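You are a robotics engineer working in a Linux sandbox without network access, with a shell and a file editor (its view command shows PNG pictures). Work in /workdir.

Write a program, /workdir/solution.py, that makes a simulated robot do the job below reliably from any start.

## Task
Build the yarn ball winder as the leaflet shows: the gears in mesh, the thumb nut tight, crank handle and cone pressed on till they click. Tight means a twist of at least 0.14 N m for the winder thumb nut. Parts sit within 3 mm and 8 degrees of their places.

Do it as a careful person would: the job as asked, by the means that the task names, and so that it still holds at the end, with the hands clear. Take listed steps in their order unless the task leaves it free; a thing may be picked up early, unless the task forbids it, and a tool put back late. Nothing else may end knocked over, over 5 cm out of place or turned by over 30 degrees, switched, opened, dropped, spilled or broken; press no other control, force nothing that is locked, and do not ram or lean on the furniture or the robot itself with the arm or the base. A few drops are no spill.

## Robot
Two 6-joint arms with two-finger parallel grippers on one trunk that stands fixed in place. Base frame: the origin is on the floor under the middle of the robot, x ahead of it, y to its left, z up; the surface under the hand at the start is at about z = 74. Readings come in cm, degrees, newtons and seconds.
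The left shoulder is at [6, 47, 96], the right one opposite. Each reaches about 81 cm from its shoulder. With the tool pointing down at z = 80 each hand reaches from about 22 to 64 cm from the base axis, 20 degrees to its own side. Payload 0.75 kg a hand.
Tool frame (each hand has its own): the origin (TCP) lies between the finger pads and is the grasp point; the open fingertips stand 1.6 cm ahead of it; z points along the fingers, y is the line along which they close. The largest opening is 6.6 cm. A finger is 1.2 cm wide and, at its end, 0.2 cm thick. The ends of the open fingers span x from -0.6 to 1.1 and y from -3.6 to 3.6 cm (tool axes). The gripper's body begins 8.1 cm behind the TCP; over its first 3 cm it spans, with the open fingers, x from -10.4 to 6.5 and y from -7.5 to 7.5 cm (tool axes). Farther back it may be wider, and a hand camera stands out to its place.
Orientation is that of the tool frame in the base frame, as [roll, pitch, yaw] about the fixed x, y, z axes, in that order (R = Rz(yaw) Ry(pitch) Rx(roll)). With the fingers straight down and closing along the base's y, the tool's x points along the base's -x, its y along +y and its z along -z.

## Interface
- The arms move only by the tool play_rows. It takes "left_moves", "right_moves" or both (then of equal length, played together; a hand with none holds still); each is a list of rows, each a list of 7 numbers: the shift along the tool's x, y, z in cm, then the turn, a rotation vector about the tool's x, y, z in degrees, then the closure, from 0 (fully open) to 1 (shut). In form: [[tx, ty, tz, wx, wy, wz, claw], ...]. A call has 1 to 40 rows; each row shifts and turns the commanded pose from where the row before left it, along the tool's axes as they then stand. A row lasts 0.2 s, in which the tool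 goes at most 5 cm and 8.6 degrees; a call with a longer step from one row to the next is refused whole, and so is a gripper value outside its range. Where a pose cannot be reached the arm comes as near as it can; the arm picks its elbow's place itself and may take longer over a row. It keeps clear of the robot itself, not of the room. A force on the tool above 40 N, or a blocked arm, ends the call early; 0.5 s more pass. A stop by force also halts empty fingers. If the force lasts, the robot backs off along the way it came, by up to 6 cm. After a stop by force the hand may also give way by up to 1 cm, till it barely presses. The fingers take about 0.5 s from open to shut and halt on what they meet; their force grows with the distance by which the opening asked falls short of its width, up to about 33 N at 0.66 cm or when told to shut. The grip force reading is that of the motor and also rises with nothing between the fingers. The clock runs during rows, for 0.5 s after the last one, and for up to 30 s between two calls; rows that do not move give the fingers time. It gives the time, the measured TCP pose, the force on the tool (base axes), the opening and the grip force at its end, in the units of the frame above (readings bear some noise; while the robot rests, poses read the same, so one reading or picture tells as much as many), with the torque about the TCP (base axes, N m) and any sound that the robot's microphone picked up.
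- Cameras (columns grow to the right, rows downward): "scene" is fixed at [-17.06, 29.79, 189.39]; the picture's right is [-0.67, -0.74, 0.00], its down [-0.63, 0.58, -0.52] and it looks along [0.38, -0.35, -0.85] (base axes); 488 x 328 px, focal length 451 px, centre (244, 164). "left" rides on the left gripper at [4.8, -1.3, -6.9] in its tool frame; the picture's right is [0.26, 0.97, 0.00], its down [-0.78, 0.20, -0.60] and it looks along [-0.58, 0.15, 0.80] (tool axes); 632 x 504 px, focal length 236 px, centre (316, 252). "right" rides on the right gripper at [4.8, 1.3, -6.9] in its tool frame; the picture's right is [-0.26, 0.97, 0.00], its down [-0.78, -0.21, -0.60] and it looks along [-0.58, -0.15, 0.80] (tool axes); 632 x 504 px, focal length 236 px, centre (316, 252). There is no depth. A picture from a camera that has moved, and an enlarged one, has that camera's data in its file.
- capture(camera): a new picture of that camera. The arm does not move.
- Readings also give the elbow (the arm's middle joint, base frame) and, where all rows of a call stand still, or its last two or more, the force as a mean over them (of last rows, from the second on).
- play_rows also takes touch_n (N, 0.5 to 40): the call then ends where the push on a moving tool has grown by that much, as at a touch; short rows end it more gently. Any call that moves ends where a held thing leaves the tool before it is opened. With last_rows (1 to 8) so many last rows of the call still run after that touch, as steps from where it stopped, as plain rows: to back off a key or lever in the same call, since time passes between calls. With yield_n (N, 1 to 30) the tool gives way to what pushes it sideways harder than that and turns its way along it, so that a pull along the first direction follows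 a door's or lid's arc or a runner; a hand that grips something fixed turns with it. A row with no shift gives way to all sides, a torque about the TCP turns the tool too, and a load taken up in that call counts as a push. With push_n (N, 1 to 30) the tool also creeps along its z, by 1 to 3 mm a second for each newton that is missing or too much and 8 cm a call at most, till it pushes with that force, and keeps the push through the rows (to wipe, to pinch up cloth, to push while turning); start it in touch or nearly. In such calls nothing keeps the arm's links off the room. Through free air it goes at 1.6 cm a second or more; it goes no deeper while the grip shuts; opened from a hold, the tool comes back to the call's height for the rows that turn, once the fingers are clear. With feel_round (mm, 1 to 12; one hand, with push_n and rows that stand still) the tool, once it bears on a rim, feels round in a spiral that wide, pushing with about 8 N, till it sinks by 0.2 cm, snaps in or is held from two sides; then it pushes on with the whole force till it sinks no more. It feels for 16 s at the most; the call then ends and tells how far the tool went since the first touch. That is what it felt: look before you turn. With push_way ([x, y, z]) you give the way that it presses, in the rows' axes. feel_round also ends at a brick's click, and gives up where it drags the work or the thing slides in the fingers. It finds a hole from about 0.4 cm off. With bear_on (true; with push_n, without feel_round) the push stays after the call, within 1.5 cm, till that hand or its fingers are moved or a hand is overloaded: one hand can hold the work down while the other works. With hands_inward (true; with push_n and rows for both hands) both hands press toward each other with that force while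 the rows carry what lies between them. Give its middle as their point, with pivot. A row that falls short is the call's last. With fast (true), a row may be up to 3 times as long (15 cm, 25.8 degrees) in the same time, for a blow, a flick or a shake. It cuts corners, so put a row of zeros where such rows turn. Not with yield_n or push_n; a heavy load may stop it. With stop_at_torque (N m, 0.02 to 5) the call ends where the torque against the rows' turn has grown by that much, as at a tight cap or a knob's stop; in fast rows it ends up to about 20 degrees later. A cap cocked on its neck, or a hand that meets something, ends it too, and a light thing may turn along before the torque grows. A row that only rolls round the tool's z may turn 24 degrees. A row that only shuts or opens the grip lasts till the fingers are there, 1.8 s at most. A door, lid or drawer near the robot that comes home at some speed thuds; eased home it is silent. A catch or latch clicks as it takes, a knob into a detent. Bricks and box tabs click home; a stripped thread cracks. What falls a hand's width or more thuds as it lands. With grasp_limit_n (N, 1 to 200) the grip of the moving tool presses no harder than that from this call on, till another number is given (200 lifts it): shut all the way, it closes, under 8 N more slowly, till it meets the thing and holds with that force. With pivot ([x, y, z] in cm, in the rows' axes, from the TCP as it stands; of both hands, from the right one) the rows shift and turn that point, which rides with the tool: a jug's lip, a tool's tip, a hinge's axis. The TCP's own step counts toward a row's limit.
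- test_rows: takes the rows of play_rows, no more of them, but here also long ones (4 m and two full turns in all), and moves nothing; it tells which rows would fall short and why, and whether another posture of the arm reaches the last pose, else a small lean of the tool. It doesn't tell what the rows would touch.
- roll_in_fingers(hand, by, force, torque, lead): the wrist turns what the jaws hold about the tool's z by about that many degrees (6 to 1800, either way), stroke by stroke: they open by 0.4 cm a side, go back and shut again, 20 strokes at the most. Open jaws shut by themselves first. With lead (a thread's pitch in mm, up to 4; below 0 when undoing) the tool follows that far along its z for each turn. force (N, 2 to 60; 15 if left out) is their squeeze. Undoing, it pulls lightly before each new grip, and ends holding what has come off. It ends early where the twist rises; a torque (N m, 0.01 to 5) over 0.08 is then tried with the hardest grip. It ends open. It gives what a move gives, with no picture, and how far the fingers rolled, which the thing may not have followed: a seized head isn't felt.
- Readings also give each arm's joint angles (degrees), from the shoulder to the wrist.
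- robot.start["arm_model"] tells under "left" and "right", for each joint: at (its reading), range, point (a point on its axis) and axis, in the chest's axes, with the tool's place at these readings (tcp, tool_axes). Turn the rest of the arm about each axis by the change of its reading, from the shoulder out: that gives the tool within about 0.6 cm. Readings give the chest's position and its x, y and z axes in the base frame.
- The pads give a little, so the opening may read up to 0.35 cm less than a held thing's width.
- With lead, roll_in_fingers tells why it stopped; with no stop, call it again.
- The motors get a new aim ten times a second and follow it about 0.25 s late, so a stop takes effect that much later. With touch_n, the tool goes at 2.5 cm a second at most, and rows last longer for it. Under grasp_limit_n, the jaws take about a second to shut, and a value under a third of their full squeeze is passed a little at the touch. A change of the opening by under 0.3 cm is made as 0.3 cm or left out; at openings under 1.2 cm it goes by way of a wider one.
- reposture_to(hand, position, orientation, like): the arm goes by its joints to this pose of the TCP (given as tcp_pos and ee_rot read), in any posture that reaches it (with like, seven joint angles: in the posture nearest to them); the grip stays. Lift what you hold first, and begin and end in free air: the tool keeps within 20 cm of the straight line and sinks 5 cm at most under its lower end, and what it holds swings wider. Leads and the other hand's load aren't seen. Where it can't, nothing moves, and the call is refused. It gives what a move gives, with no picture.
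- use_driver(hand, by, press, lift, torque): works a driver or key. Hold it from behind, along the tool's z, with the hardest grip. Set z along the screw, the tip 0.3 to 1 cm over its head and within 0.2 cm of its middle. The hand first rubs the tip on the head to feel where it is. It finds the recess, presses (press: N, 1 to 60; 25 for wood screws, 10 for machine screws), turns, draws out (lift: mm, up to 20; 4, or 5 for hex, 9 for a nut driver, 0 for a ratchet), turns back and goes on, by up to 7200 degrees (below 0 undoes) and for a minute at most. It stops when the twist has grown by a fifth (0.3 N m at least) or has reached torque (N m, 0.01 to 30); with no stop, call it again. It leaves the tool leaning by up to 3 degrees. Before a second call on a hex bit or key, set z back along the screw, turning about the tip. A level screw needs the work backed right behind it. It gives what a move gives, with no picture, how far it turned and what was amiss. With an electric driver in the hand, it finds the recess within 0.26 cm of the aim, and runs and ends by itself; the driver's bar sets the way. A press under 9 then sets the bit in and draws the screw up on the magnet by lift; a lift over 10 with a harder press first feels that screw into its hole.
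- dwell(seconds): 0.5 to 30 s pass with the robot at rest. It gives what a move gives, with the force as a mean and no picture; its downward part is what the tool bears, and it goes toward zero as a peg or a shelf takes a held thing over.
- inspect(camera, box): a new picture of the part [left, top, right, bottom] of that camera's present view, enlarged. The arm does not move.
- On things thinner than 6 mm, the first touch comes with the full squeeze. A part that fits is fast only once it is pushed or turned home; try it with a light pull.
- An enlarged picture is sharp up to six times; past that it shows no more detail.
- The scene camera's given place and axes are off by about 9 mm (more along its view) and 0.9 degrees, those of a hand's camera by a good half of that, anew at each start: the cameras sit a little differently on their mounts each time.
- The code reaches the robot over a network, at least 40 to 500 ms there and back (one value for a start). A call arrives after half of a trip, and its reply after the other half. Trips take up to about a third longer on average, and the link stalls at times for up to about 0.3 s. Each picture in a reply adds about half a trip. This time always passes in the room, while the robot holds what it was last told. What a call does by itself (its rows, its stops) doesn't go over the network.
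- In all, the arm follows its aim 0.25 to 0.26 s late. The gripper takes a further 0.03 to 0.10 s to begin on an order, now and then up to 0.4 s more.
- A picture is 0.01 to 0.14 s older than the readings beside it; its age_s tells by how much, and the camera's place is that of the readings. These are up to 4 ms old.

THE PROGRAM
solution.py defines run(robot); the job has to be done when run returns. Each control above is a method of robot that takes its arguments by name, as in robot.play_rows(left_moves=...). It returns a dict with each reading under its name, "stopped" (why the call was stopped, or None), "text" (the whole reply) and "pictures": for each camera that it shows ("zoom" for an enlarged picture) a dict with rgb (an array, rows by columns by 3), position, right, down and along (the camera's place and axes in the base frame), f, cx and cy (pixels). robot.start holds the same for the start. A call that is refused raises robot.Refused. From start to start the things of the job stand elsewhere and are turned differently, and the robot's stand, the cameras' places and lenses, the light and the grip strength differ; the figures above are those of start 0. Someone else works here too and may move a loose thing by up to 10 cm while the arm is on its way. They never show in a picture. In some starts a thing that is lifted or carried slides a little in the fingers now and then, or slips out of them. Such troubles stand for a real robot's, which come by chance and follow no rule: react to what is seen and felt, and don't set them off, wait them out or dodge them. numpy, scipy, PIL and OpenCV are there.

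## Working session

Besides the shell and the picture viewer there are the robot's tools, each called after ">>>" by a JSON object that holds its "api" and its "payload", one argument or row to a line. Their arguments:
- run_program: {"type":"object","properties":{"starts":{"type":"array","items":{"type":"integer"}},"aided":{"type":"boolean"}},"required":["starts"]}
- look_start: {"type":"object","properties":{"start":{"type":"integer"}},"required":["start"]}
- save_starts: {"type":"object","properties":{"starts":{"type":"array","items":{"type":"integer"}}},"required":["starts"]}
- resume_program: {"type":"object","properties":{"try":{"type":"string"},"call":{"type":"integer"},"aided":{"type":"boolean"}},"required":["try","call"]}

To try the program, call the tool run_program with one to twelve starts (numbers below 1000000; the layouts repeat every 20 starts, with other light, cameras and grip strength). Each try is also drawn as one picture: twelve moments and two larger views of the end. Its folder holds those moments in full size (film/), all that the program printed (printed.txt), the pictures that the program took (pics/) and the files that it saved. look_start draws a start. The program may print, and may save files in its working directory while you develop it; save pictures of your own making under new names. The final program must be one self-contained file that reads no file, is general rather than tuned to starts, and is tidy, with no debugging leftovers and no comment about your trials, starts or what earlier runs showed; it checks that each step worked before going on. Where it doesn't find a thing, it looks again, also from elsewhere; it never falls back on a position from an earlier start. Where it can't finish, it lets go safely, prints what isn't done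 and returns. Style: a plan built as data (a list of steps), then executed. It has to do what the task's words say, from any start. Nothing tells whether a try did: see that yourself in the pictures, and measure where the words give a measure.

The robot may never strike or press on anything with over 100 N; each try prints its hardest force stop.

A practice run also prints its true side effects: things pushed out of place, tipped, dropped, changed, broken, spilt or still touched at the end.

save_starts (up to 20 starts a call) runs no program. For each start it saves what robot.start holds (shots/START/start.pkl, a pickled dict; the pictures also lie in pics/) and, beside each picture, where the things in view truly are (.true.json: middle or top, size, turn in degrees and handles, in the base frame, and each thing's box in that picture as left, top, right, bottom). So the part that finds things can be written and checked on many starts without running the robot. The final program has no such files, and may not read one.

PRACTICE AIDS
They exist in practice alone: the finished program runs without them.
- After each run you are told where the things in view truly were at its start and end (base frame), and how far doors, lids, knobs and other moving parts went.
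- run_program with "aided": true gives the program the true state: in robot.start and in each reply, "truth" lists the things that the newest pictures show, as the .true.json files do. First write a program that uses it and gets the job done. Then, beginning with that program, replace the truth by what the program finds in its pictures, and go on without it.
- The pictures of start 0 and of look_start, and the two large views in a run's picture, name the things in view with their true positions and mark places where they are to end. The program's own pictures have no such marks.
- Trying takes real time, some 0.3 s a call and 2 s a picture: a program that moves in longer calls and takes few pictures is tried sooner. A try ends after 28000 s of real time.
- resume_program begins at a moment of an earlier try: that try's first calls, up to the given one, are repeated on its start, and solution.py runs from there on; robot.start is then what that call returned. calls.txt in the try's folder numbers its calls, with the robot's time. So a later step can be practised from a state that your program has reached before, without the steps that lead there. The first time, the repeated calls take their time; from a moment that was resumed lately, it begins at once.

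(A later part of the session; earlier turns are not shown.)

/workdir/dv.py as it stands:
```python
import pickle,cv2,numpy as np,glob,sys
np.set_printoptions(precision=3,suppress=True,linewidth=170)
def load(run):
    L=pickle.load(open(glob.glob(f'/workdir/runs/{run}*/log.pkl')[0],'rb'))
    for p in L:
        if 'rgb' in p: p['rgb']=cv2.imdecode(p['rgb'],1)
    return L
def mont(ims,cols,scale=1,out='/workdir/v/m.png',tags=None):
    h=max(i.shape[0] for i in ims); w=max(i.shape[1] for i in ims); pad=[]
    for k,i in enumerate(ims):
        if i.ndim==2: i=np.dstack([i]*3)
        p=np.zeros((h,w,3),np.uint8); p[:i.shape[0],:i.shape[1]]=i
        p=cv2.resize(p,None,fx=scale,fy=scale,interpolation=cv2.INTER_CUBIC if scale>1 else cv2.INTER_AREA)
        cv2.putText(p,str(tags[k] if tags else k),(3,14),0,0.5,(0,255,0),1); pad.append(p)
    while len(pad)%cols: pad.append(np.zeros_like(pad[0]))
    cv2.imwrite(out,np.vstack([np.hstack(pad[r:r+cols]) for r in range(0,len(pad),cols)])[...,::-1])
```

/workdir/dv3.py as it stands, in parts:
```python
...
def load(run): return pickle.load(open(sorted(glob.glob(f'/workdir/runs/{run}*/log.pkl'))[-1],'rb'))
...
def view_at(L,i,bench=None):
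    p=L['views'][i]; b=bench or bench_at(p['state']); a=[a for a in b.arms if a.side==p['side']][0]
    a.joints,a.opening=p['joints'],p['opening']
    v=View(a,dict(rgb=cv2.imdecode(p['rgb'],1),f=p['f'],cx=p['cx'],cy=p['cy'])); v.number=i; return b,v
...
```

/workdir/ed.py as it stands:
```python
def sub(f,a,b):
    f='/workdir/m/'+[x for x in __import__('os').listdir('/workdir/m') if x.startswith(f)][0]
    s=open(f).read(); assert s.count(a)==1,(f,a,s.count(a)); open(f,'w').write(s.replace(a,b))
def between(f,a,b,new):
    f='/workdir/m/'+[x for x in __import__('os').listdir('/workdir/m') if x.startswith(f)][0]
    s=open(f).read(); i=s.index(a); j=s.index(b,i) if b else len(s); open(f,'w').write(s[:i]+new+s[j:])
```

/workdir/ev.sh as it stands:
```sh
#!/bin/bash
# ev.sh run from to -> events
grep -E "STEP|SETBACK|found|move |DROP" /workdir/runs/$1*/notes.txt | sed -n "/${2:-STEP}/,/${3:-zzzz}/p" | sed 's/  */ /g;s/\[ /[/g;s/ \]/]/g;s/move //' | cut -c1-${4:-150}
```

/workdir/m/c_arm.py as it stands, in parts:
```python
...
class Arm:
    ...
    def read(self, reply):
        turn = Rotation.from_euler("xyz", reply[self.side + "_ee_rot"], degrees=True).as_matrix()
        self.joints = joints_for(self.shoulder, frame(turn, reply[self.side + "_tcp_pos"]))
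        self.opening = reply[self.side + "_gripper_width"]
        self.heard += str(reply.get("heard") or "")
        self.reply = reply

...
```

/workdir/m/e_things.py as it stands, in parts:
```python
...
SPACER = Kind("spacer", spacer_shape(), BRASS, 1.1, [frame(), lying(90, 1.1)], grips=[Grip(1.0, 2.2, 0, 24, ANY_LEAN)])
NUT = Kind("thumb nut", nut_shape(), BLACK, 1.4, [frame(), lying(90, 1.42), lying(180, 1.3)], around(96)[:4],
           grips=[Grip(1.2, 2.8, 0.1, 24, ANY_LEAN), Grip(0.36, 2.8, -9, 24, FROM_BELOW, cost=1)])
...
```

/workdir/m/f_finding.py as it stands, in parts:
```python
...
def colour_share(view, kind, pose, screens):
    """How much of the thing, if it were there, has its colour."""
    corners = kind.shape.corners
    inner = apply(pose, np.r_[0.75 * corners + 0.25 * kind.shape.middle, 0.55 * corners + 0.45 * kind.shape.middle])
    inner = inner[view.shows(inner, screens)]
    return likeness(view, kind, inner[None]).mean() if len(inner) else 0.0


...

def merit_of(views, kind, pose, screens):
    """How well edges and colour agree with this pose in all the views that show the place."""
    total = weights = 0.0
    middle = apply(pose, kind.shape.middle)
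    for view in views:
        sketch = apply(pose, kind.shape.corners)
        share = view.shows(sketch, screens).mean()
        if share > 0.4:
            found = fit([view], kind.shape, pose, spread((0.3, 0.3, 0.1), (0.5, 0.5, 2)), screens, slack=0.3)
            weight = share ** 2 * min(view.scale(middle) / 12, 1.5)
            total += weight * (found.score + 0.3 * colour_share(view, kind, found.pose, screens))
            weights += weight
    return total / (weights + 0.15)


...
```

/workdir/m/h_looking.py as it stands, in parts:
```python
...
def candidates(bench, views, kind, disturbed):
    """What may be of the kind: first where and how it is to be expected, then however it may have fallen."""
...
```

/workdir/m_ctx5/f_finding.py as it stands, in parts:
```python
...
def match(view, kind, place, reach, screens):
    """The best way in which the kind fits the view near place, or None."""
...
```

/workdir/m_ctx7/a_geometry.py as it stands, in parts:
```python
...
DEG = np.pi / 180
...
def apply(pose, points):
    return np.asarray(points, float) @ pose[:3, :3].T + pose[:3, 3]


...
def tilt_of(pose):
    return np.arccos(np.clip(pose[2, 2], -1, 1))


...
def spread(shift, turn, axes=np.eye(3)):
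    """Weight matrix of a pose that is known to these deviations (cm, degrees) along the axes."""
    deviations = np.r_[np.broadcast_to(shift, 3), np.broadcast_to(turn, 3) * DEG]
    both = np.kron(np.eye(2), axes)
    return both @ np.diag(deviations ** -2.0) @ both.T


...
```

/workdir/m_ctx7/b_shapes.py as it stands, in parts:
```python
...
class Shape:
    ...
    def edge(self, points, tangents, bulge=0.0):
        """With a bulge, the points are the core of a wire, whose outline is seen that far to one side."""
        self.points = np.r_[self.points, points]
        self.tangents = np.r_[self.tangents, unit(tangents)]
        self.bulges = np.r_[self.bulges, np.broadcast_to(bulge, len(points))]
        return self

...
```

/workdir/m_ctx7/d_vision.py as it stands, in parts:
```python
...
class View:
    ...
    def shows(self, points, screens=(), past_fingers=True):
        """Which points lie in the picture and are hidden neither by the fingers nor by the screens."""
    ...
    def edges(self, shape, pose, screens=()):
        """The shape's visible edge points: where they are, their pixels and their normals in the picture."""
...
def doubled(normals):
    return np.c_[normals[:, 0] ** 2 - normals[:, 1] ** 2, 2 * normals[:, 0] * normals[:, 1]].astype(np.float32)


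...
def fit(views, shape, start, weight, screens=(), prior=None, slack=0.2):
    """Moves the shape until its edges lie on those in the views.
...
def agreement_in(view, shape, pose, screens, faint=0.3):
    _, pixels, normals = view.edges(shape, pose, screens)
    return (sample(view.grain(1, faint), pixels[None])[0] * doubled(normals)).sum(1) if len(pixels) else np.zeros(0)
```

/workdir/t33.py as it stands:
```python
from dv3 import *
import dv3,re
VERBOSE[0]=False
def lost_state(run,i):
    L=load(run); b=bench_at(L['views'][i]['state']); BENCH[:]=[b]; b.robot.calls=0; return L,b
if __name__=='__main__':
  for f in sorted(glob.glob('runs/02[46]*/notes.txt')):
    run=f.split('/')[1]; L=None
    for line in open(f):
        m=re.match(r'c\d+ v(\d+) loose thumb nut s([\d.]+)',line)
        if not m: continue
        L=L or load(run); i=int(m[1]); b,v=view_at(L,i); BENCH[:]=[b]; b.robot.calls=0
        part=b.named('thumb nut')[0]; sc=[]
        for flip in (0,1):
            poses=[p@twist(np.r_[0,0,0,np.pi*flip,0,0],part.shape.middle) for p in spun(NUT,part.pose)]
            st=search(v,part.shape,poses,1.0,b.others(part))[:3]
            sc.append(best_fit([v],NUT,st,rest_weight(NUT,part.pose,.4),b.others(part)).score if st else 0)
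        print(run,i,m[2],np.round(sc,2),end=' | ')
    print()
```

```bash
cd /workdir; ./ev.sh 032_start64 "STEP spacer on the thr" zzz | head -30; echo; ./ev.sh 032_start66 "STEP spacer on the pl" "STEP crank" | head -70
```

```text
c219 v80 STEP spacer on the threaded axle
c219 v80 large gear right take table 8 8 12.53 4.30 [45.55 -41.5 75.7] [41. -44.5 74.] 0
c231 v83 large gear right held table 9 8 12.29 4.20 [45.48 -41.38 77.29] [41. -44.5 74.] 0
c239 v85 thumb nut right take table 24 24 13.04 4.10 [59.08 -12.19 74.61] [36. -19.5 74.] 0
c251 v88 thumb nut right held table 24 22 12.60 3.90 [58.64 -12.24 76.08] [36. -19.5 74.] 0
c260 v90 SETBACK there is no way to the spacer
c268 v92 found spacer 0.79 [54.32 -17.82 75.1] 90.00
c268 v92 spacer right take table 0 0 4.57 3.50 [54.32 -17.82 75.1] [53.75 -39.07 75.1] 90
c272 v93 SETBACK the spacer lies otherwise than it did
c274 v93 SETBACK there is no way to the spacer
c304 v102 found spacer 0.83 [54.29 -17.78 75.1] 90.00
c304 v102 spacer right take table 0 0 5.03 3.50 [54.29 -17.78 75.1] [53.75 -39.07 75.1] 90
c309 v103 SETBACK the spacer lies otherwise than it did
c311 v103 SETBACK there is no way to the spacer
c367 v120 found spacer 0.84 [54.35 -17.77 75.1] 90.00
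c367 v120 spacer right take table 15 0 4.45 3.50 [54.35 -17.77 75.1] [53.75 -39.07 75.1] 90
c372 v121 SETBACK the spacer lies otherwise than it did
c374 v121 SETBACK there is no way to the spacer
c430 v138 found spacer 0.84 [54.34 -17.75 75.1] 90.00
c430 v138 spacer right take table 15 0 4.45 3.50 [54.34 -17.75 75.1] [53.75 -39.07 75.1] 90
c435 v139 SETBACK the spacer lies otherwise than it did
c437 v139 SETBACK there is no way to the spacer
c493 v156 SETBACK the spacer is nowhere to be seen

c57 v26 STEP spacer on the plain axle
c57 v26 spacer right take seat 0 0 0.57 3.50 [31.45 -32.1 74.5] [43.51 -9.1 75.98] 0
c69 v29 spacer right held seat 1 0 0.33 3.40 [31.47 -31.92 76.23] [43.51 -9.1 75.98] 0
c86 v35 DROP2 spacer [-0.19 -0.35 0.4]
c86 v35 SETBACK dropped2 spacer
c99 v41 SETBACK the spacer is not on the winder
c107 v43 found spacer 0.96 [35.79 -12.63 74.5] 0.00
c107 v43 spacer right take seat 0 0 0.45 3.50 [35.79 -12.63 74.5] [43.51 -9.16 75.99] 0
c119 v46 spacer right held seat 0 1 0.27 3.40 [35.7 -12.53 75.91] [43.51 -9.16 75.99] 0
c122 v46 DROP spacer [43.41 -9.38 81.43]
c122 v46 SETBACK dropped spacer
c135 v52 SETBACK the spacer is not on the winder
c191 v69 found spacer 0.72 [21.33 -8.87 75.1] 90.00
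c191 v69 spacer left take table 0 0 0.97 3.50 [39.24 19.89 74.5] [28.5 -2. 74.] 0
c203 v72 spacer left held table 0 0 0.83 3.30 [39.23 20.02 76.23] [28.5 -2. 74.] 0
c212 v74 spacer right take seat 0 0 0.46 3.50 [28.55 -2.16 74.55] [43.5 -9.17 76.] 0
c225 v77 spacer right held seat 1 0 0.51 3.40 [28.39 -2.67 75.72] [43.5 -9.17 76.] 0
c242 v85 STEP spacer on the threaded axle
c242 v85 spacer right take table 16 16 4.03 3.50 [21.33 -8.87 75.1] [38.75 -32.43 75.1] 90
c247 v86 SETBACK the spacer is not where it was
c255 v88 found spacer 0.82 [50.03 10.57 78.18] 89.78
c255 v88 large gear right take table 0 0 12.54 4.30 [53.51 -32.91 75.7] [53.5 -49.5 74.] 0
c267 v91 large gear right held table 1 0 12.29 4.20 [52.96 -32.97 76.58] [53.5 -49.5 74.] 0
c276 v93 thumb nut right take table 24 24 13.16 4.10 [51.92 -3.06 74.61] [51. -34.5 74.] 0
c286 v96 thumb nut right held table 24 24 12.71 3.90 [51.74 -3.29 75.79] [51. -34.5 74.] 0
c294 v98 small gear left take table 8 8 13.31 4.50 [35.66 6.32 76.] [31. 0.5 74.] 0
c306 v101 small gear left held table 7 8 13.01 4.30 [35.54 6.42 76.97] [31. 0.5 74.] 0
c314 v103 crank handle right take table 29 58 14.42 3.22 [34.96 -11.15 74.91] [31. -17. 74.] 0
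c319 v104 SETBACK the crank handle is not where it was
c328 v106 found crank handle 0.85 [21.07 -7.84 74.91] 87.30
c328 v106 SETBACK there is no way to the spacer
c358 v115 found spacer 0.74 [46.87 -7.08 77.09] 69.98
c358 v115 spacer right take table 4 16 4.19 3.50 [46.87 -7.08 77.09] [30.75 -14.07 75.1] 90
c363 v116 SETBACK the spacer is not where it was
c371 v118 found spacer 0.81 [49.23 11.56 78.43] 89.89
c371 v118 SETBACK there is no way to the spacer
c426 v135 found spacer 0.71 [40.96 -12.67 77.1] 90.00
c426 v135 spacer right take table 0 0 3.87 3.50 [40.96 -12.67 77.1] [30.75 -14.07 75.1] 90
c437 v138 spacer right held table 2 0 3.65 3.30 [40.84 -13.23 77.75] [30.75 -14.07 75.1] 90
c445 v140 spacer right take table 0 0 3.47 3.50 [30.9 -14.66 75.15] [30.75 -14.07 75.1] 90
c457 v143 spacer right held table 2 0 3.45 3.40 [30.63 -15.17 76.26] [30.75 -14.07 75.1] 90
c465 v145 spacer right take table 0 0 3.47 3.50 [30.7 -14.66 75.16] [30.75 -14.07 75.1] 90
c475 v148 spacer right held table 1 0 3.46 3.40 [30.61 -14.94 76.47] [30.75 -14.07 75.1] 90
c483 v150 spacer right take seat 38 52 5.54 3.50 [30.87 -14.55 75.17] [43.61 -18.43 75.89] 0
c494 v153 spacer right held seat 38 52 4.73 3.30 [30.72 -14.85 76.16] [43.61 -18.43 75.89] 0
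c518 v163 STEP large gear on the threaded axle
c518 v163 large gear right take seat 0 1 0.31 4.30 [53.68 -49.69 75.55] [43.61 -18.39 76.95] 1
c529 v166 large gear right held seat 0 1 0.08 4.10 [53.67 -49.71 76.81] [43.61 -18.39 76.95] 1
c550 v174 DROP2 large gear [0. 0. 0.4]
c550 v174 SETBACK dropped2 large 
c557 v176 STEP small gear on the plain axle, in mesh
c557 v176 small gear right take seat 0 0 0.49 4.50 [31.13 0.31 75.88] [43.44 -9.13 76.95] 0
c567 v179 small gear right held seat 1 0 0.15 4.40 [31.05 0.19 77.62] [43.44 -9.13 76.95] 0
c570 v179 DROP small gear [40.08 -5.83 85.15]
c570 v179 SETBACK dropped small 
c581 v181 found small gear 0.93 [40.12 -5.85 78.] 0.00
c581 v181 small gear right take seat 0 0 0.45 4.50 [40.12 -5.85 78.] [43.44 -9.13 76.95] 0
c591 v184 small gear right held seat 1 0 0.13 4.40 [39.83 -6.02 79.28] [43.44 -9.13 76.95] 0
c607 v192 STEP thumb nut screwed on tight
c607 v192 thumb nut right take seat 0 0 0.11 4.10 [51.06 -34.46 74.57] [43.59 -18.36 79.79] 0
c617 v195 thumb nut right held seat 0 1 0.06 3.90 [50.93 -34.49 76.31] [43.59 -18.36 79.79] 0
c620 v195 DROP thumb nut [43.79 -18.66 84.68]
c620 v195 SETBACK dropped thumb 
c972 v249 SETBACK the thumb nut does not come tight
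c1320 v303 SETBACK the thumb nut does not come tight
c1406 v319 SETBACK the thumb nut is not on the winder
c1414 v321 found thumb nut 0.94 [40.67 -21.03 78.71] 179.85
c1414 v321 thumb nut right take table 32 58 19.53 4.10 [40.67 -21.03 78.71] [50.7 -41.47 75.42] 90
c1425 v324 thumb nut right held table 32 31 20.40 3.90 [40.37 -21.08 80.28] [28.5 -17. 75.3] 180
c1433 v326 thumb nut right take table 32 58 6.82 4.10 [28.67 -16.79 74.75] [41.3 -35.03 75.42] 90
```

```bash
cd /workdir && cat > t62.py <<'E'
import pickle,glob,numpy as np,re
np.set_printoptions(precision=1,suppress=True,linewidth=200)
n=0
for f in sorted(glob.glob('runs/02[4-9]*/log.pkl')+glob.glob('runs/03*/log.pkl')):
    tr=pickle.load(open(f,'rb'))['trace']; notes=open(f[:-7]+'notes.txt').read().split('\n'); n+=1
    for c,nm,kw,r in tr:
        s=r.get('stopped')
        if s and 'twist' not in s and 'torque' not in s:
            prev=[l for l in notes if re.match(r'c\d+',l) and int(l.split()[0][1:])<c and (' move ' in l or 'miss' in l or 'grip' in l or 'lined' in l)][-1:]
            side='left' if 'left_moves' in kw else 'right'
            print(f[5:-8],c,np.array(r[side+'_tcp_pos']),re.sub(r'\(.*?\)','',s)[:70],'|',prev[0][:50] if prev else '')
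print(n)
E
python t62.py; sed -n '/^c620 /,/^c7[0-9][0-9] /p' runs/032_start66/notes.txt | grep -v "torque\| gear \(large\|small\)\| base base" | head -14 | cut -c1-140;  sed -n '/^c13[2-9][0-9] /,/^c1414 /p' runs/032_start66/notes.txt | grep -v "torque\| gear \(large\|small\)\| base base" | tail -12 | cut -c1-140
```

```text
024_start0 88 [ 38.3 -10.7  82.9] stopped in row 25 : the held thing left the tool; the commanded pose i | c87 v31 move spacer right held seat 8 8 0.59 3.40 
026_start12 164 [ 36.9 -29.1  85.9] stopped in row 8 : the held thing left the tool; the commanded pose is | c163 v66 move thumb nut right held seat 1 1 0.09 3
026_start7 459 [ 49.  -41.4  77.6] stopped in row 7 : the held thing left the tool; the commanded pose is | c458 v149 grip 2.64 2.80
026_start7 500 [ 49.  -41.5  77.4] stopped in row 7 : the held thing left the tool; the commanded pose is | c499 v158 grip 2.64 2.80
026_start7 895 [ 49.4 -41.3  77.5] stopped in row 7 : the held thing left the tool; the commanded pose is | c894 v262 grip 2.67 2.80
027_start35 207 [ 33.9 -33.4  77.1] stopped in row 11 : the held thing left the tool; the commanded pose i | c206 v80 move thumb nut right held table 16 16 0.5
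028_start30 69 [28.3 -3.6 82.8] stopped in row 8 : the held thing left the tool; the commanded pose is | c68 v29 move spacer right held seat 0 0 0.35 3.30 
028_start33 142 [ 49.7 -34.6  85.9] stopped in row 9 : the held thing left the tool; the commanded pose is | c141 v56 move large gear right held seat 1 0 0.12 
028_start37 150 [ 56.1 -38.7  84.5] stopped in row 5 : the held thing left the tool; the commanded pose is | c149 v58 move large gear right held seat 1 0 0.21 
030_start53 225 [ 33.5 -17.5  77.5] stopped in row 7 : the held thing left the tool; the commanded pose is | c224 v89 grip 2.69 2.80
031_start55 165 [28.9 -0.6 85. ] stopped in row 8 : the held thing left the tool; the commanded pose is | c164 v59 move spacer right held seat 1 0 0.26 3.30
031_start58 317 [ 20.7 -26.8  93.5] stopped in row 19 : the force on the tool passed its limit at 40 N ; t | c308 v108 move thumb nut right held seat 0 0 0.07 
031_start59 69 [ 34.4 -21.6  77.2] stopped in row 7 : the held thing left the tool; the commanded pose is | c68 v28 grip 2.03 2.20
031_start59 466 [ 13.2 -39.   98.7] stopped in row 24 : the arm was blocked ; the commanded pose is now th | c454 v143 move cone right held table 54 51 1.32 4.
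031_start60 131 [ 26.7 -29.6  96.8] stopped in row 21 : the force on the tool passed its limit at 40 N ; t | c119 v45 move spacer right held seat 14 16 0.85 3.
54
c620 v195 DROP thumb nut [ 43.79 -18.66  84.68]
c620 v195 SETBACK dropped thumb 
c627 v197 over thumb nut s0.42 n66 d[-0.05  0.09 -1.49] [-0.7 -0.4  8. ] -0.66
c647 v197 stroke -0.66 False False 150.09 2.87
c651 v199 over thumb nut s0.10 n95 d[ 0.01  0.02 -1.02] [-0.1  0.6  4.1] -0.19
c654 v201 over thumb nut s0.39 n70 d[-0.11 -0.05 -1.48] [ 0.7 -0.4  3.7] -0.65
c674 v201 stroke -0.65 False False 150.64 2.84
c678 v203 over thumb nut s0.06 n95 d[ 0.01 -0.01  0.2 ] [0.4 0.4 7.9] 1.03
c681 v205 over thumb nut s0.41 n68 d[-0.1  -0.03 -1.47] [ 0.5 -0.2  3.9] -0.64
c1343 v305 stroke -0.59 False False 150.04 2.84
c1347 v307 over thumb nut s0.04 n97 d[ 0.01 -0.03 -0.47] [ 0.4 -0.3  8. ] 0.36
c1351 v309 over thumb nut s0.41 n67 d[-0.08 -0.05 -1.6 ] [ 0.5 -0.6 -0. ] -0.77
c1370 v309 stroke -0.77 False False 149.92 2.84
c1374 v311 over thumb nut s0.09 n97 d[-0.01 -0.05  0.02] [-0.1 -0.1 -4. ] 0.85
c1377 v313 over thumb nut s0.40 n66 d[-0.06 -0.04 -1.54] [ 0.3 -0.5  4. ] -0.71
c1396 v313 stroke -0.71 False False 149.80 2.84
c1400 v315 over thumb nut s0.12 n89 d[-0.01 -0.02 -1.27] [-0.2 -0.4  3.9] -0.44
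c1403 v317 over thumb nut s0.36 n65 d[-0.05 -0.02 -1.67] [ 0.7 -0.4  0.3] -0.84
c1406 v319 over thumb nut s0.04 n99 d[0.   0.01 0.19] [0.  0.3 8. ] 1.02
c1406 v319 SETBACK the thumb nut is not on the winder
c1414 v321 found thumb nut 0.94 [ 40.67 -21.03  78.71] 179.85
```

```bash
cd /workdir && sed -n '/^c268 /,/^c311 /p' runs/032_start64/notes.txt | cut -c1-150; ./ev.sh 032_start64 "STEP spacer on the pl" "STEP spacer on the thr"; python dv3.py 032_start64 "[93,103,121]" 3 0.8 && echo ok
```

```text
c268 v92 found spacer 0.79 [ 54.32 -17.82  75.1 ] 90.00
c268 v92 move spacer right take table 0 0 4.57 3.50 [ 54.32 -17.82  75.1 ] [ 53.75 -39.07  75.1 ] 90
c272 v93 loose spacer s0.69 n80 d[-0.08  0.06  0.08] [0.1 0.3 0.7]
c272 v93 SETBACK the spacer lies otherwise than it did
c274 v93 SETBACK there is no way to move the spacer
c304 v102 found spacer 0.83 [ 54.29 -17.78  75.1 ] 90.00
c304 v102 move spacer right take table 0 0 5.03 3.50 [ 54.29 -17.78  75.1 ] [ 53.75 -39.07  75.1 ] 90
c309 v103 loose spacer s0.70 n80 d[-0.05  0.04  0.08] [0.1 0.2 0.7]
c309 v103 SETBACK the spacer lies otherwise than it did
c311 v103 SETBACK there is no way to move the spacer
c75 v31 STEP spacer on the plain axle
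c75 v31 spacer right take seat 0 0 0.44 3.50 [34.51 -18.23 74.5] [48.46 -14.94 76.11] 0
c86 v34 spacer right held seat 0 0 0.27 3.30 [34.65 -17.93 76.41] [48.46 -14.94 76.11] 0
c89 v34 DROP spacer [46.06 -15.01 81.61]
c89 v34 SETBACK dropped spacer
c102 v40 SETBACK the spacer is not on the winder
c110 v42 found spacer 0.99 [45.95 -15.26 76.5] 0.00
c110 v42 spacer right take table 40 40 2.47 3.50 [60.09 -3.69 74.5] [33.5 -19.5 74.] 0
c122 v45 spacer right held table 39 40 1.33 3.30 [59.57 -3.98 75.21] [33.5 -19.5 74.] 0
c130 v47 spacer right take seat 1 0 0.45 3.50 [33.86 -19.37 74.68] [48.36 -14.87 76.12] 0
c140 v50 spacer right held seat 1 1 0.24 3.30 [33.9 -18.54 76.4] [48.36 -14.87 76.12] 0
c165 v60 DROP2 spacer [0. 0. 0.4]
c165 v60 SETBACK dropped2 spacer
c178 v66 SETBACK the spacer is not on the winder
c186 v68 found spacer 0.73 [54.27 -17.93 75.1] 90.00
c186 v68 spacer right take table 15 0 4.39 3.50 [54.27 -17.93 75.1] [33.25 -19.07 75.1] 90
c190 v69 SETBACK the spacer lies otherwise than it did
c192 v69 spacer right take seat 0 0 8.48 3.50 [45.95 -15.26 76.5] [48.36 -14.87 76.14] 0
c202 v72 spacer right held seat 1 0 0.31 3.40 [45.85 -14.91 77.77] [48.36 -14.87 76.14] 0
c219 v80 STEP spacer on the threaded axle
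ok
```

```bash
cd /workdir && cat dv3.py && grep -n "found\|loose" runs/032_start66/notes.txt | sed -n '12,40p' | cut -c1-120
```

```text
import glob,pickle,sys,time,copy
exec(''.join(open(f).read() for f in sorted(glob.glob('/workdir/m/[a-w]_*.py')))+open('/workdir/x_dev.py').read())
from dv import mont
def load(run): return pickle.load(open(sorted(glob.glob(f'/workdir/runs/{run}*/log.pkl'))[-1],'rb'))
class Fake:
    class Refused(Exception): pass
    def __init__(s,lens=None):
        s.start=pickle.load(open('/workdir/shots/0/start.pkl','rb'))
def bench_at(st):
    b=Bench(Fake()); restore(b,st,True); return b
def view_at(L,i,bench=None):
    p=L['views'][i]; b=bench or bench_at(p['state']); a=[a for a in b.arms if a.side==p['side']][0]
    a.joints,a.opening=p['joints'],p['opening']
    v=View(a,dict(rgb=cv2.imdecode(p['rgb'],1),f=p['f'],cx=p['cx'],cy=p['cy'])); v.number=i; return b,v
def overlay(v,things,k=1,screens=None):
    img=cv2.resize(v.rgb,None,fx=k,fy=k,interpolation=cv2.INTER_CUBIC)
    for t in things:
        if len(t.shape.points)+len(t.shape.flanks)==0: continue
        for u in v.edges(t.shape,t.pose,[o for o in (things if screens is None else screens) if o is not t])[1]: cv2.circle(img,tuple((((u*k)-.5)*16).astype(int)),14,(0,255,0),-1,cv2.LINE_AA,4)
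    cv2.putText(img,str(getattr(v,'number','')),(4,22),0,.7,(255,255,0),2)
    return img
def show(run,idx,cols=3,scale=.66,later=0,plain=False):
    L=load(run); ims=[]
    for i in idx:
        i%=len(L['views']); st=L['views'][min(i+later,len(L['views'])-1)]['state'] if later<99 else list(L['states'].values())[-1][1]
        b,v=view_at(L,i,bench_at(st)); ims.append(overlay(v,[] if plain else b.things))
    mont(ims,cols,scale)
if __name__=='__main__':
    show(sys.argv[1],eval(sys.argv[2]),*map(eval,sys.argv[3:]))
41:c107 v43 found spacer 0.96 [ 35.79 -12.63  74.5 ] 0.00
43:c111 v44 loose spacer s0.76 n64 d[-0.03  0.07  0.09] [ 0.2  0.3 -0. ]
44:c113 v45 loose spacer s0.69 n62 d[-0.02 -0.    0.01] [-0.1 -0.1 -0.1]
58:c191 v69 found spacer 0.72 [21.33 -8.87 75.1 ] 90.00
60:c195 v70 loose spacer s0.81 n111 d[-0.02 -0.04  0.08] [-0.  -0.1 -0. ]
61:c197 v71 loose spacer s0.75 n111 d[-0.02 -0.    0.  ] [0.2 0.1 0.1]
68:c212 v74 loose spacer s0.81 n111 d[ 0.05 -0.16  0.05] [ 0.2 -0.3  0.2]
70:c217 v75 loose spacer s0.73 n111 d[0.   0.15 0.1 ] [0.2 0.6 1.5]
71:c219 v76 loose spacer s0.72 n111 d[-0.   -0.03 -0.  ] [0.  0.  0.1]
90:c247 v86 loose spacer s0.19 n79 d[-0.02 -0.23 -0.19] [ 0.  -0.  -0.3]
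92:c255 v88 found spacer 0.82 [50.03 10.57 78.18] 89.78
94:c259 v89 loose large gear s0.85 n309 d[-0.25  0.04 -0.13] [0.  0.1 0.1]
95:c261 v90 loose large gear s0.83 n256 d[0.   0.03 0.04] [ 0. -0.  0.]
102:c276 v93 loose large gear s0.76 n330 d[ 0.18 -0.19 -0.15] [ -0.1   0.  -11.1]
104:c280 v94 loose thumb nut s0.61 n99 d[ 0.01 -0.07  0.06] [ 0.2  0.1 -0. ]
105:c282 v95 loose thumb nut s0.61 n99 d[-0.02  0.02  0.01] [ 0.  -0.2 -0.2]
112:c294 v98 loose thumb nut s0.62 n99 d[ 0.06  0.04 -0.04] [-0.1  0.2  0. ]
114:c300 v99 loose small gear s0.58 n186 d[ 0.   -0.07 -0.12] [-0.1 -0.2 -0.1]
115:c302 v100 loose small gear s0.58 n168 d[-0.02  0.02  0.09] [0.1 0.1 0. ]
122:c314 v103 loose small gear s0.60 n183 d[ 0.13 -0.19 -0.12] [ 0.  -0.3 -0.6]
124:c319 v104 loose crank handle s0.06 n78 d[ 2.08 -1.02 -0.11] [1.2 0.5 0. ]
126:c328 v106 found crank handle 0.85 [21.07 -7.84 74.91] 87.30
128:c358 v115 found spacer 0.74 [46.87 -7.08 77.09] 69.98
130:c363 v116 loose spacer s0.04 n105 d[0.46 0.83 0.01] [-1.   3.6  2.5]
132:c371 v118 found spacer 0.81 [49.23 11.56 78.43] 89.89
134:c426 v135 found spacer 0.71 [ 40.96 -12.67  77.1 ] 90.00
136:c431 v136 loose spacer s0.63 n80 d[ 0.19 -0.07  0.15] [ 0.1 -0.  -1.1]
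137:c433 v137 loose spacer s0.68 n79 d[ 0.01  0.03 -0.  ] [ 0. -0.  0.]
144:c445 v140 loose spacer s0.59 n80 d[-0.1  -0.16  0.05] [0.3 0.2 0. ]
```

```bash
cd /workdir && python dv3.py 032_start66 "[86,87,88,115,117,118]" 3 0.66 1
```

```text
(no output)
```

View /workdir/v/m.png

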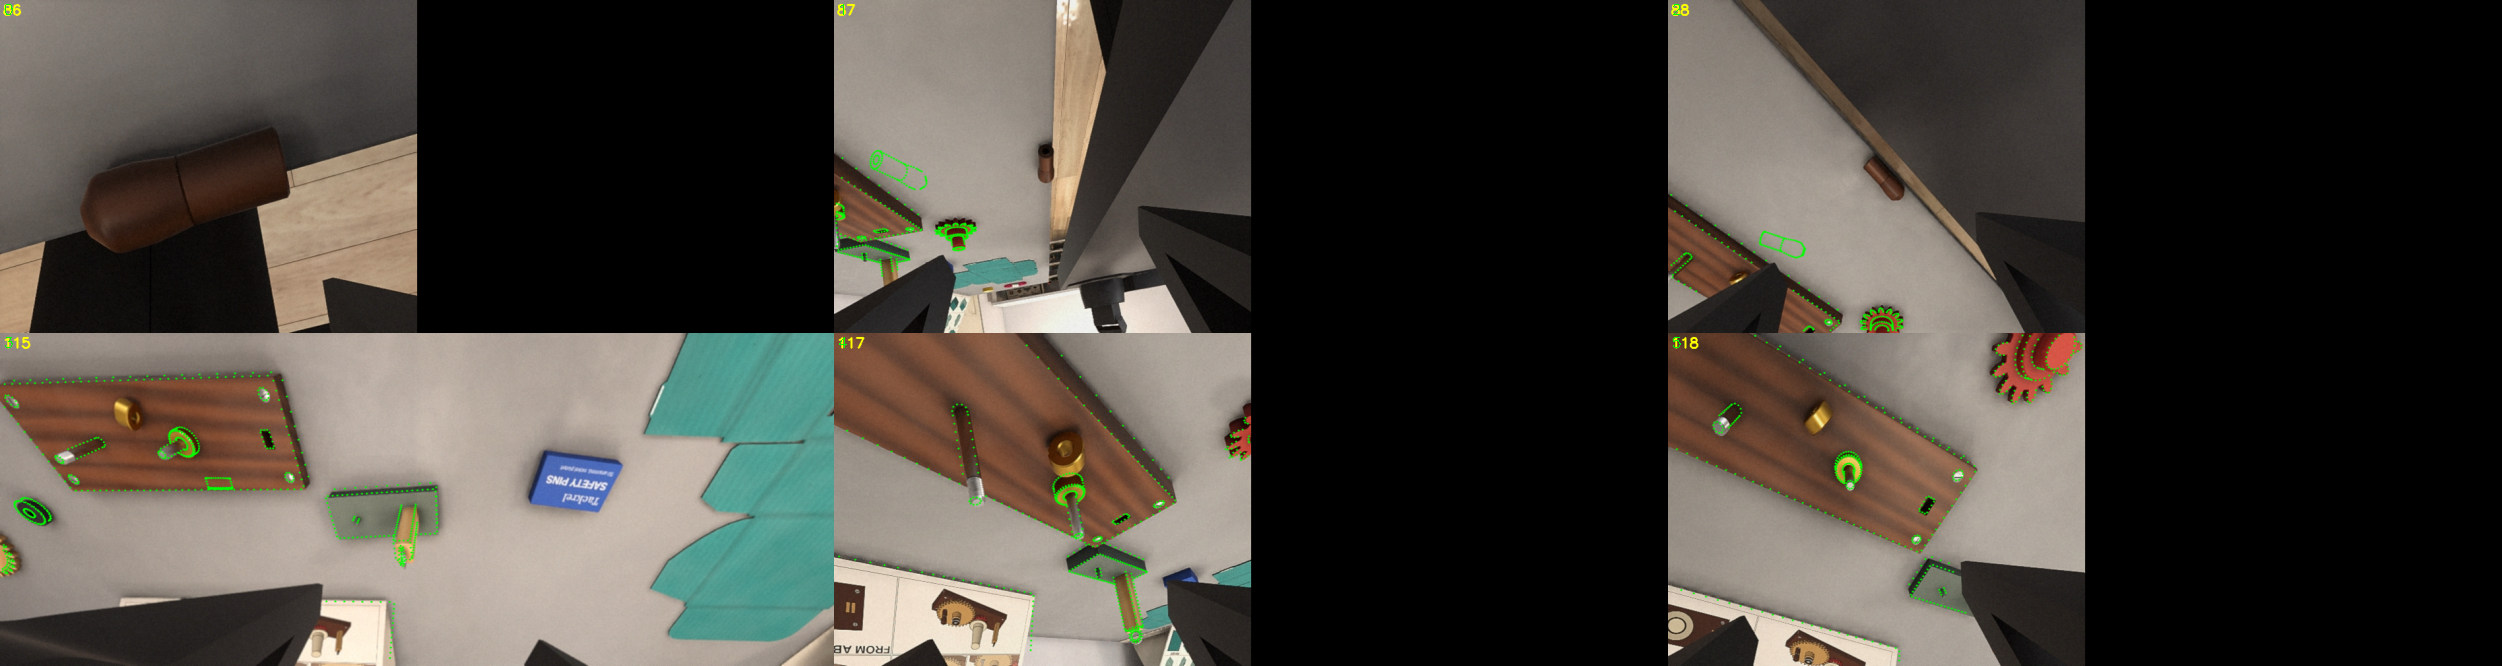

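```bash
cd /workdir && cat > t63.py <<'E'
from t33 import *
run=sys.argv[1]; idx=eval(sys.argv[2]); kind=eval(sys.argv[3])
L,b=lost_state(run,idx[-1]); views=[view_at(L,i,b)[1] for i in idx]; b.mirages=[]
t0=time.time(); ims=[]; seen=[]
for f in candidates(b,views,kind,True):
    m=apply(f.pose,kind.shape.middle)
    if f.merit>0.5 and not any(np.linalg.norm(m-s)<.3 and abs(f.merit-q)<.03 for s,q in seen):
        seen.append((m,f.merit))
        per=[]
        for v in views:
            if v.shows(apply(f.pose,kind.shape.corners),b.things).mean()>.4:
                g=fit([v],kind.shape,f.pose,spread((0.3,0.3,0.1),(0.5,0.5,2)),b.things,slack=.3); per.append(f"{g.score:.2f}/{g.count}/{colour_share(v,kind,g.pose,b.things):.1f}")
        print(f"{time.time()-t0:.0f}s {f.merit:.2f}",m,round(tilt_of(f.pose)/DEG),per[:6])
E
python t63.py 032_start66 "[117,118]" SPACER; echo; python t63.py 032_start66 "[87,88]" SPACER;  echo; python t63.py 032_start66 "list(range(109,116))" SPACER
```

```text
4s 0.82 [49.276 11.678 78.429] 90 ['0.69/110/1.0']
4s 0.70 [ 41.05  -12.649  76.986] 90 ['0.58/73/0.5', '0.44/84/1.0']
7s 0.54 [46.304 -9.268 76.892] 45 ['0.68/113/0.8', '0.05/105/0.5']
7s 0.53 [ 46.321 -19.677  76.987] 45 ['0.62/113/0.6', '0.05/105/0.9']

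2s 0.58 [21.469 -6.903 75.068] 90 ['0.48/100/0.2', '0.48/83/0.7']
2s 0.54 [21.28  -9.147 75.109] 90 ['0.29/101/0.4', '0.51/83/0.8']
5s 0.82 [49.951 10.444 78.205] 90 ['0.76/101/1.0']
5s 0.75 [ 44.53  -17.393  77.006] 90 ['0.57/112/1.0']
5s 0.71 [41.7   -3.491 81.713] 90 ['0.59/63/1.0']
7s 0.65 [ 37.73  -20.002  76.942] 51 ['0.73/114/0.0']
7s 0.57 [48.508 10.939 78.357] 90 ['0.67/71/0.8']
7s 0.53 [ 47.711 -17.39   76.93 ] 138 ['0.62/102/0.0']

15s 0.70 [ 41.042 -12.857  77.027] 90 ['0.64/112/0.5', '0.47/101/1.0', '0.43/102/0.9', '0.42/80/0.7']
24s 0.74 [46.894 -7.081 77.03 ] 70 ['0.68/114/0.6', '0.78/80/0.1', '0.34/85/0.5', '0.67/114/0.8']
24s 0.59 [ 47.324 -22.347  76.897] 69 ['0.15/82/0.0', '0.56/104/0.1', '0.64/82/0.5', '0.33/85/0.6', '0.68/113/0.8']
```

```bash
cd /workdir && python - <<'E'
from ed import *
sub('f_', '''def merit_of(''', '''def all_round(view, shape, pose, screens):
    """How well the edges agree if each direction counts alike; else a disc seen edge-on fits any straight edge."""
    directions = doubled(view.edges(shape, pose, screens)[2])
    weights = 1 / (np.maximum(directions @ directions.T, 0) ** 2).sum(1)
    return agreement_in(view, shape, pose, screens) @ weights / (weights.sum() + 0.2)


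def merit_of(''')
sub('f_', '''            total += weight * (found.score + 0.3 *''', '''            score = all_round(view, kind.shape, found.pose, screens) if kind in (SPACER, NUT) else found.score
            total += weight * (score + 0.3 *''')
E
sed -i 's|per.append(f"{g.score:.2f}/{g.count}|per.append(f"{g.score:.2f}>{all_round(v,kind.shape,g.pose,b.things):.2f}/{g.count}|; s/f.merit>0.5 /f.merit>0.42 /' t63.py
python t63.py 032_start66 "[117,118]" SPACER; echo; python t63.py 032_start66 "[87,88]" SPACER;  echo; python t63.py 032_start66 "list(range(109,116))" SPACER; echo; python t63.py 032_start64 "[91,92]" SPACER; echo;  python t63.py 032_start66 "[42,43]" SPACER; echo;  python t63.py 032_start66 "[320,321]" NUT
```

```text
5s 0.61 [ 41.05  -12.649  76.986] 90 ['0.58>0.60/73/0.5', '0.44>0.24/84/1.0']
5s 0.58 [ 41.292 -12.422  76.07 ] 16 ['0.65>0.65/93/0.1', '0.35>0.35/96/0.8']
8s 0.68 [ 41.145 -12.597  77.08 ] 83 ['0.57>0.57/79/0.6', '0.47>0.40/114/1.0']

5s 0.64 [49.951 10.444 78.205] 90 ['0.76>0.53/101/1.0']
5s 0.60 [ 44.53  -17.393  77.006] 90 ['0.57>0.39/112/1.0']
5s 0.52 [41.7   -3.491 81.713] 90 ['0.59>0.36/63/1.0']
5s 0.52 [ 40.601 -12.612  76.999] 90 ['0.34>0.45/51/0.6']

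15s 0.62 [ 41.215 -12.728  77.021] 90 ['0.56>0.55/81/0.7', '0.46>0.27/84/0.9', '0.41>0.30/84/0.9', '0.52>0.49/108/0.6']

1s 0.75 [ 54.315 -17.818  75.02 ] 90 ['0.51>0.50/50/0.7', '0.61>0.57/80/0.9']
1s 0.49 [ 54.694 -17.564  74.515] 0 ['0.26>0.29/32/0.8', '0.28>0.28/113/0.8']
5s 0.90 [ 48.38  -14.946  76.713] 8 ['0.56>0.56/61/1.0', '0.81>0.82/69/1.0']
5s 0.45 [ 54.771 -17.489  74.503] 0 ['0.06>0.10/41/0.8', '0.28>0.28/113/0.9']
8s 0.58 [ 54.751 -17.464  75.056] 74 ['0.48>0.44/55/0.9', '0.50>0.30/85/0.9']

2s 0.98 [ 35.793 -12.625  74.486] 0 ['0.81>0.84/65/1.0', '0.72>0.78/30/1.0']
2s 0.60 [39.19  19.256 75.089] 90 ['0.52>0.52/100/0.9']
2s 0.43 [ 49.919 -30.199  75.108] 90 ['0.28>0.32/62/1.0']
6s 0.51 [ 51.19  -30.712  76.099] 90 ['0.35>0.29/110/1.0']
8s 0.47 [ 46.327 -27.125  75.899] 149 ['0.56>0.35/114/0.6']
8s 0.45 [46.755  0.807 75.948] 51 ['0.60>0.65/89/0.5', '0.42>0.18/43/0.1']

2s 0.46 [51.406  2.895 75.445] 90 ['0.33>0.33/88/0.9', '0.03>0.07/45/0.8']
7s 0.93 [ 40.667 -21.028  78.711] 180 ['0.63>0.63/99/1.0', '0.76>0.76/104/1.0']
7s 0.72 [ 40.428 -21.495  78.579] 0 ['0.59>0.59/99/0.9', '0.35>0.36/104/0.9']
7s 0.47 [ 40.138 -21.919  79.37 ] 90 ['0.33>0.33/98/1.0', '0.11>0.11/96/0.8']
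9s 0.68 [ 40.392 -21.561  78.631] 150 ['0.57>0.57/79/0.9', '0.31>0.31/98/0.9']
9s 0.66 [ 40.689 -21.032  78.742] 4 ['0.07>0.07/100/1.0', '0.79>0.78/108/1.0']
```

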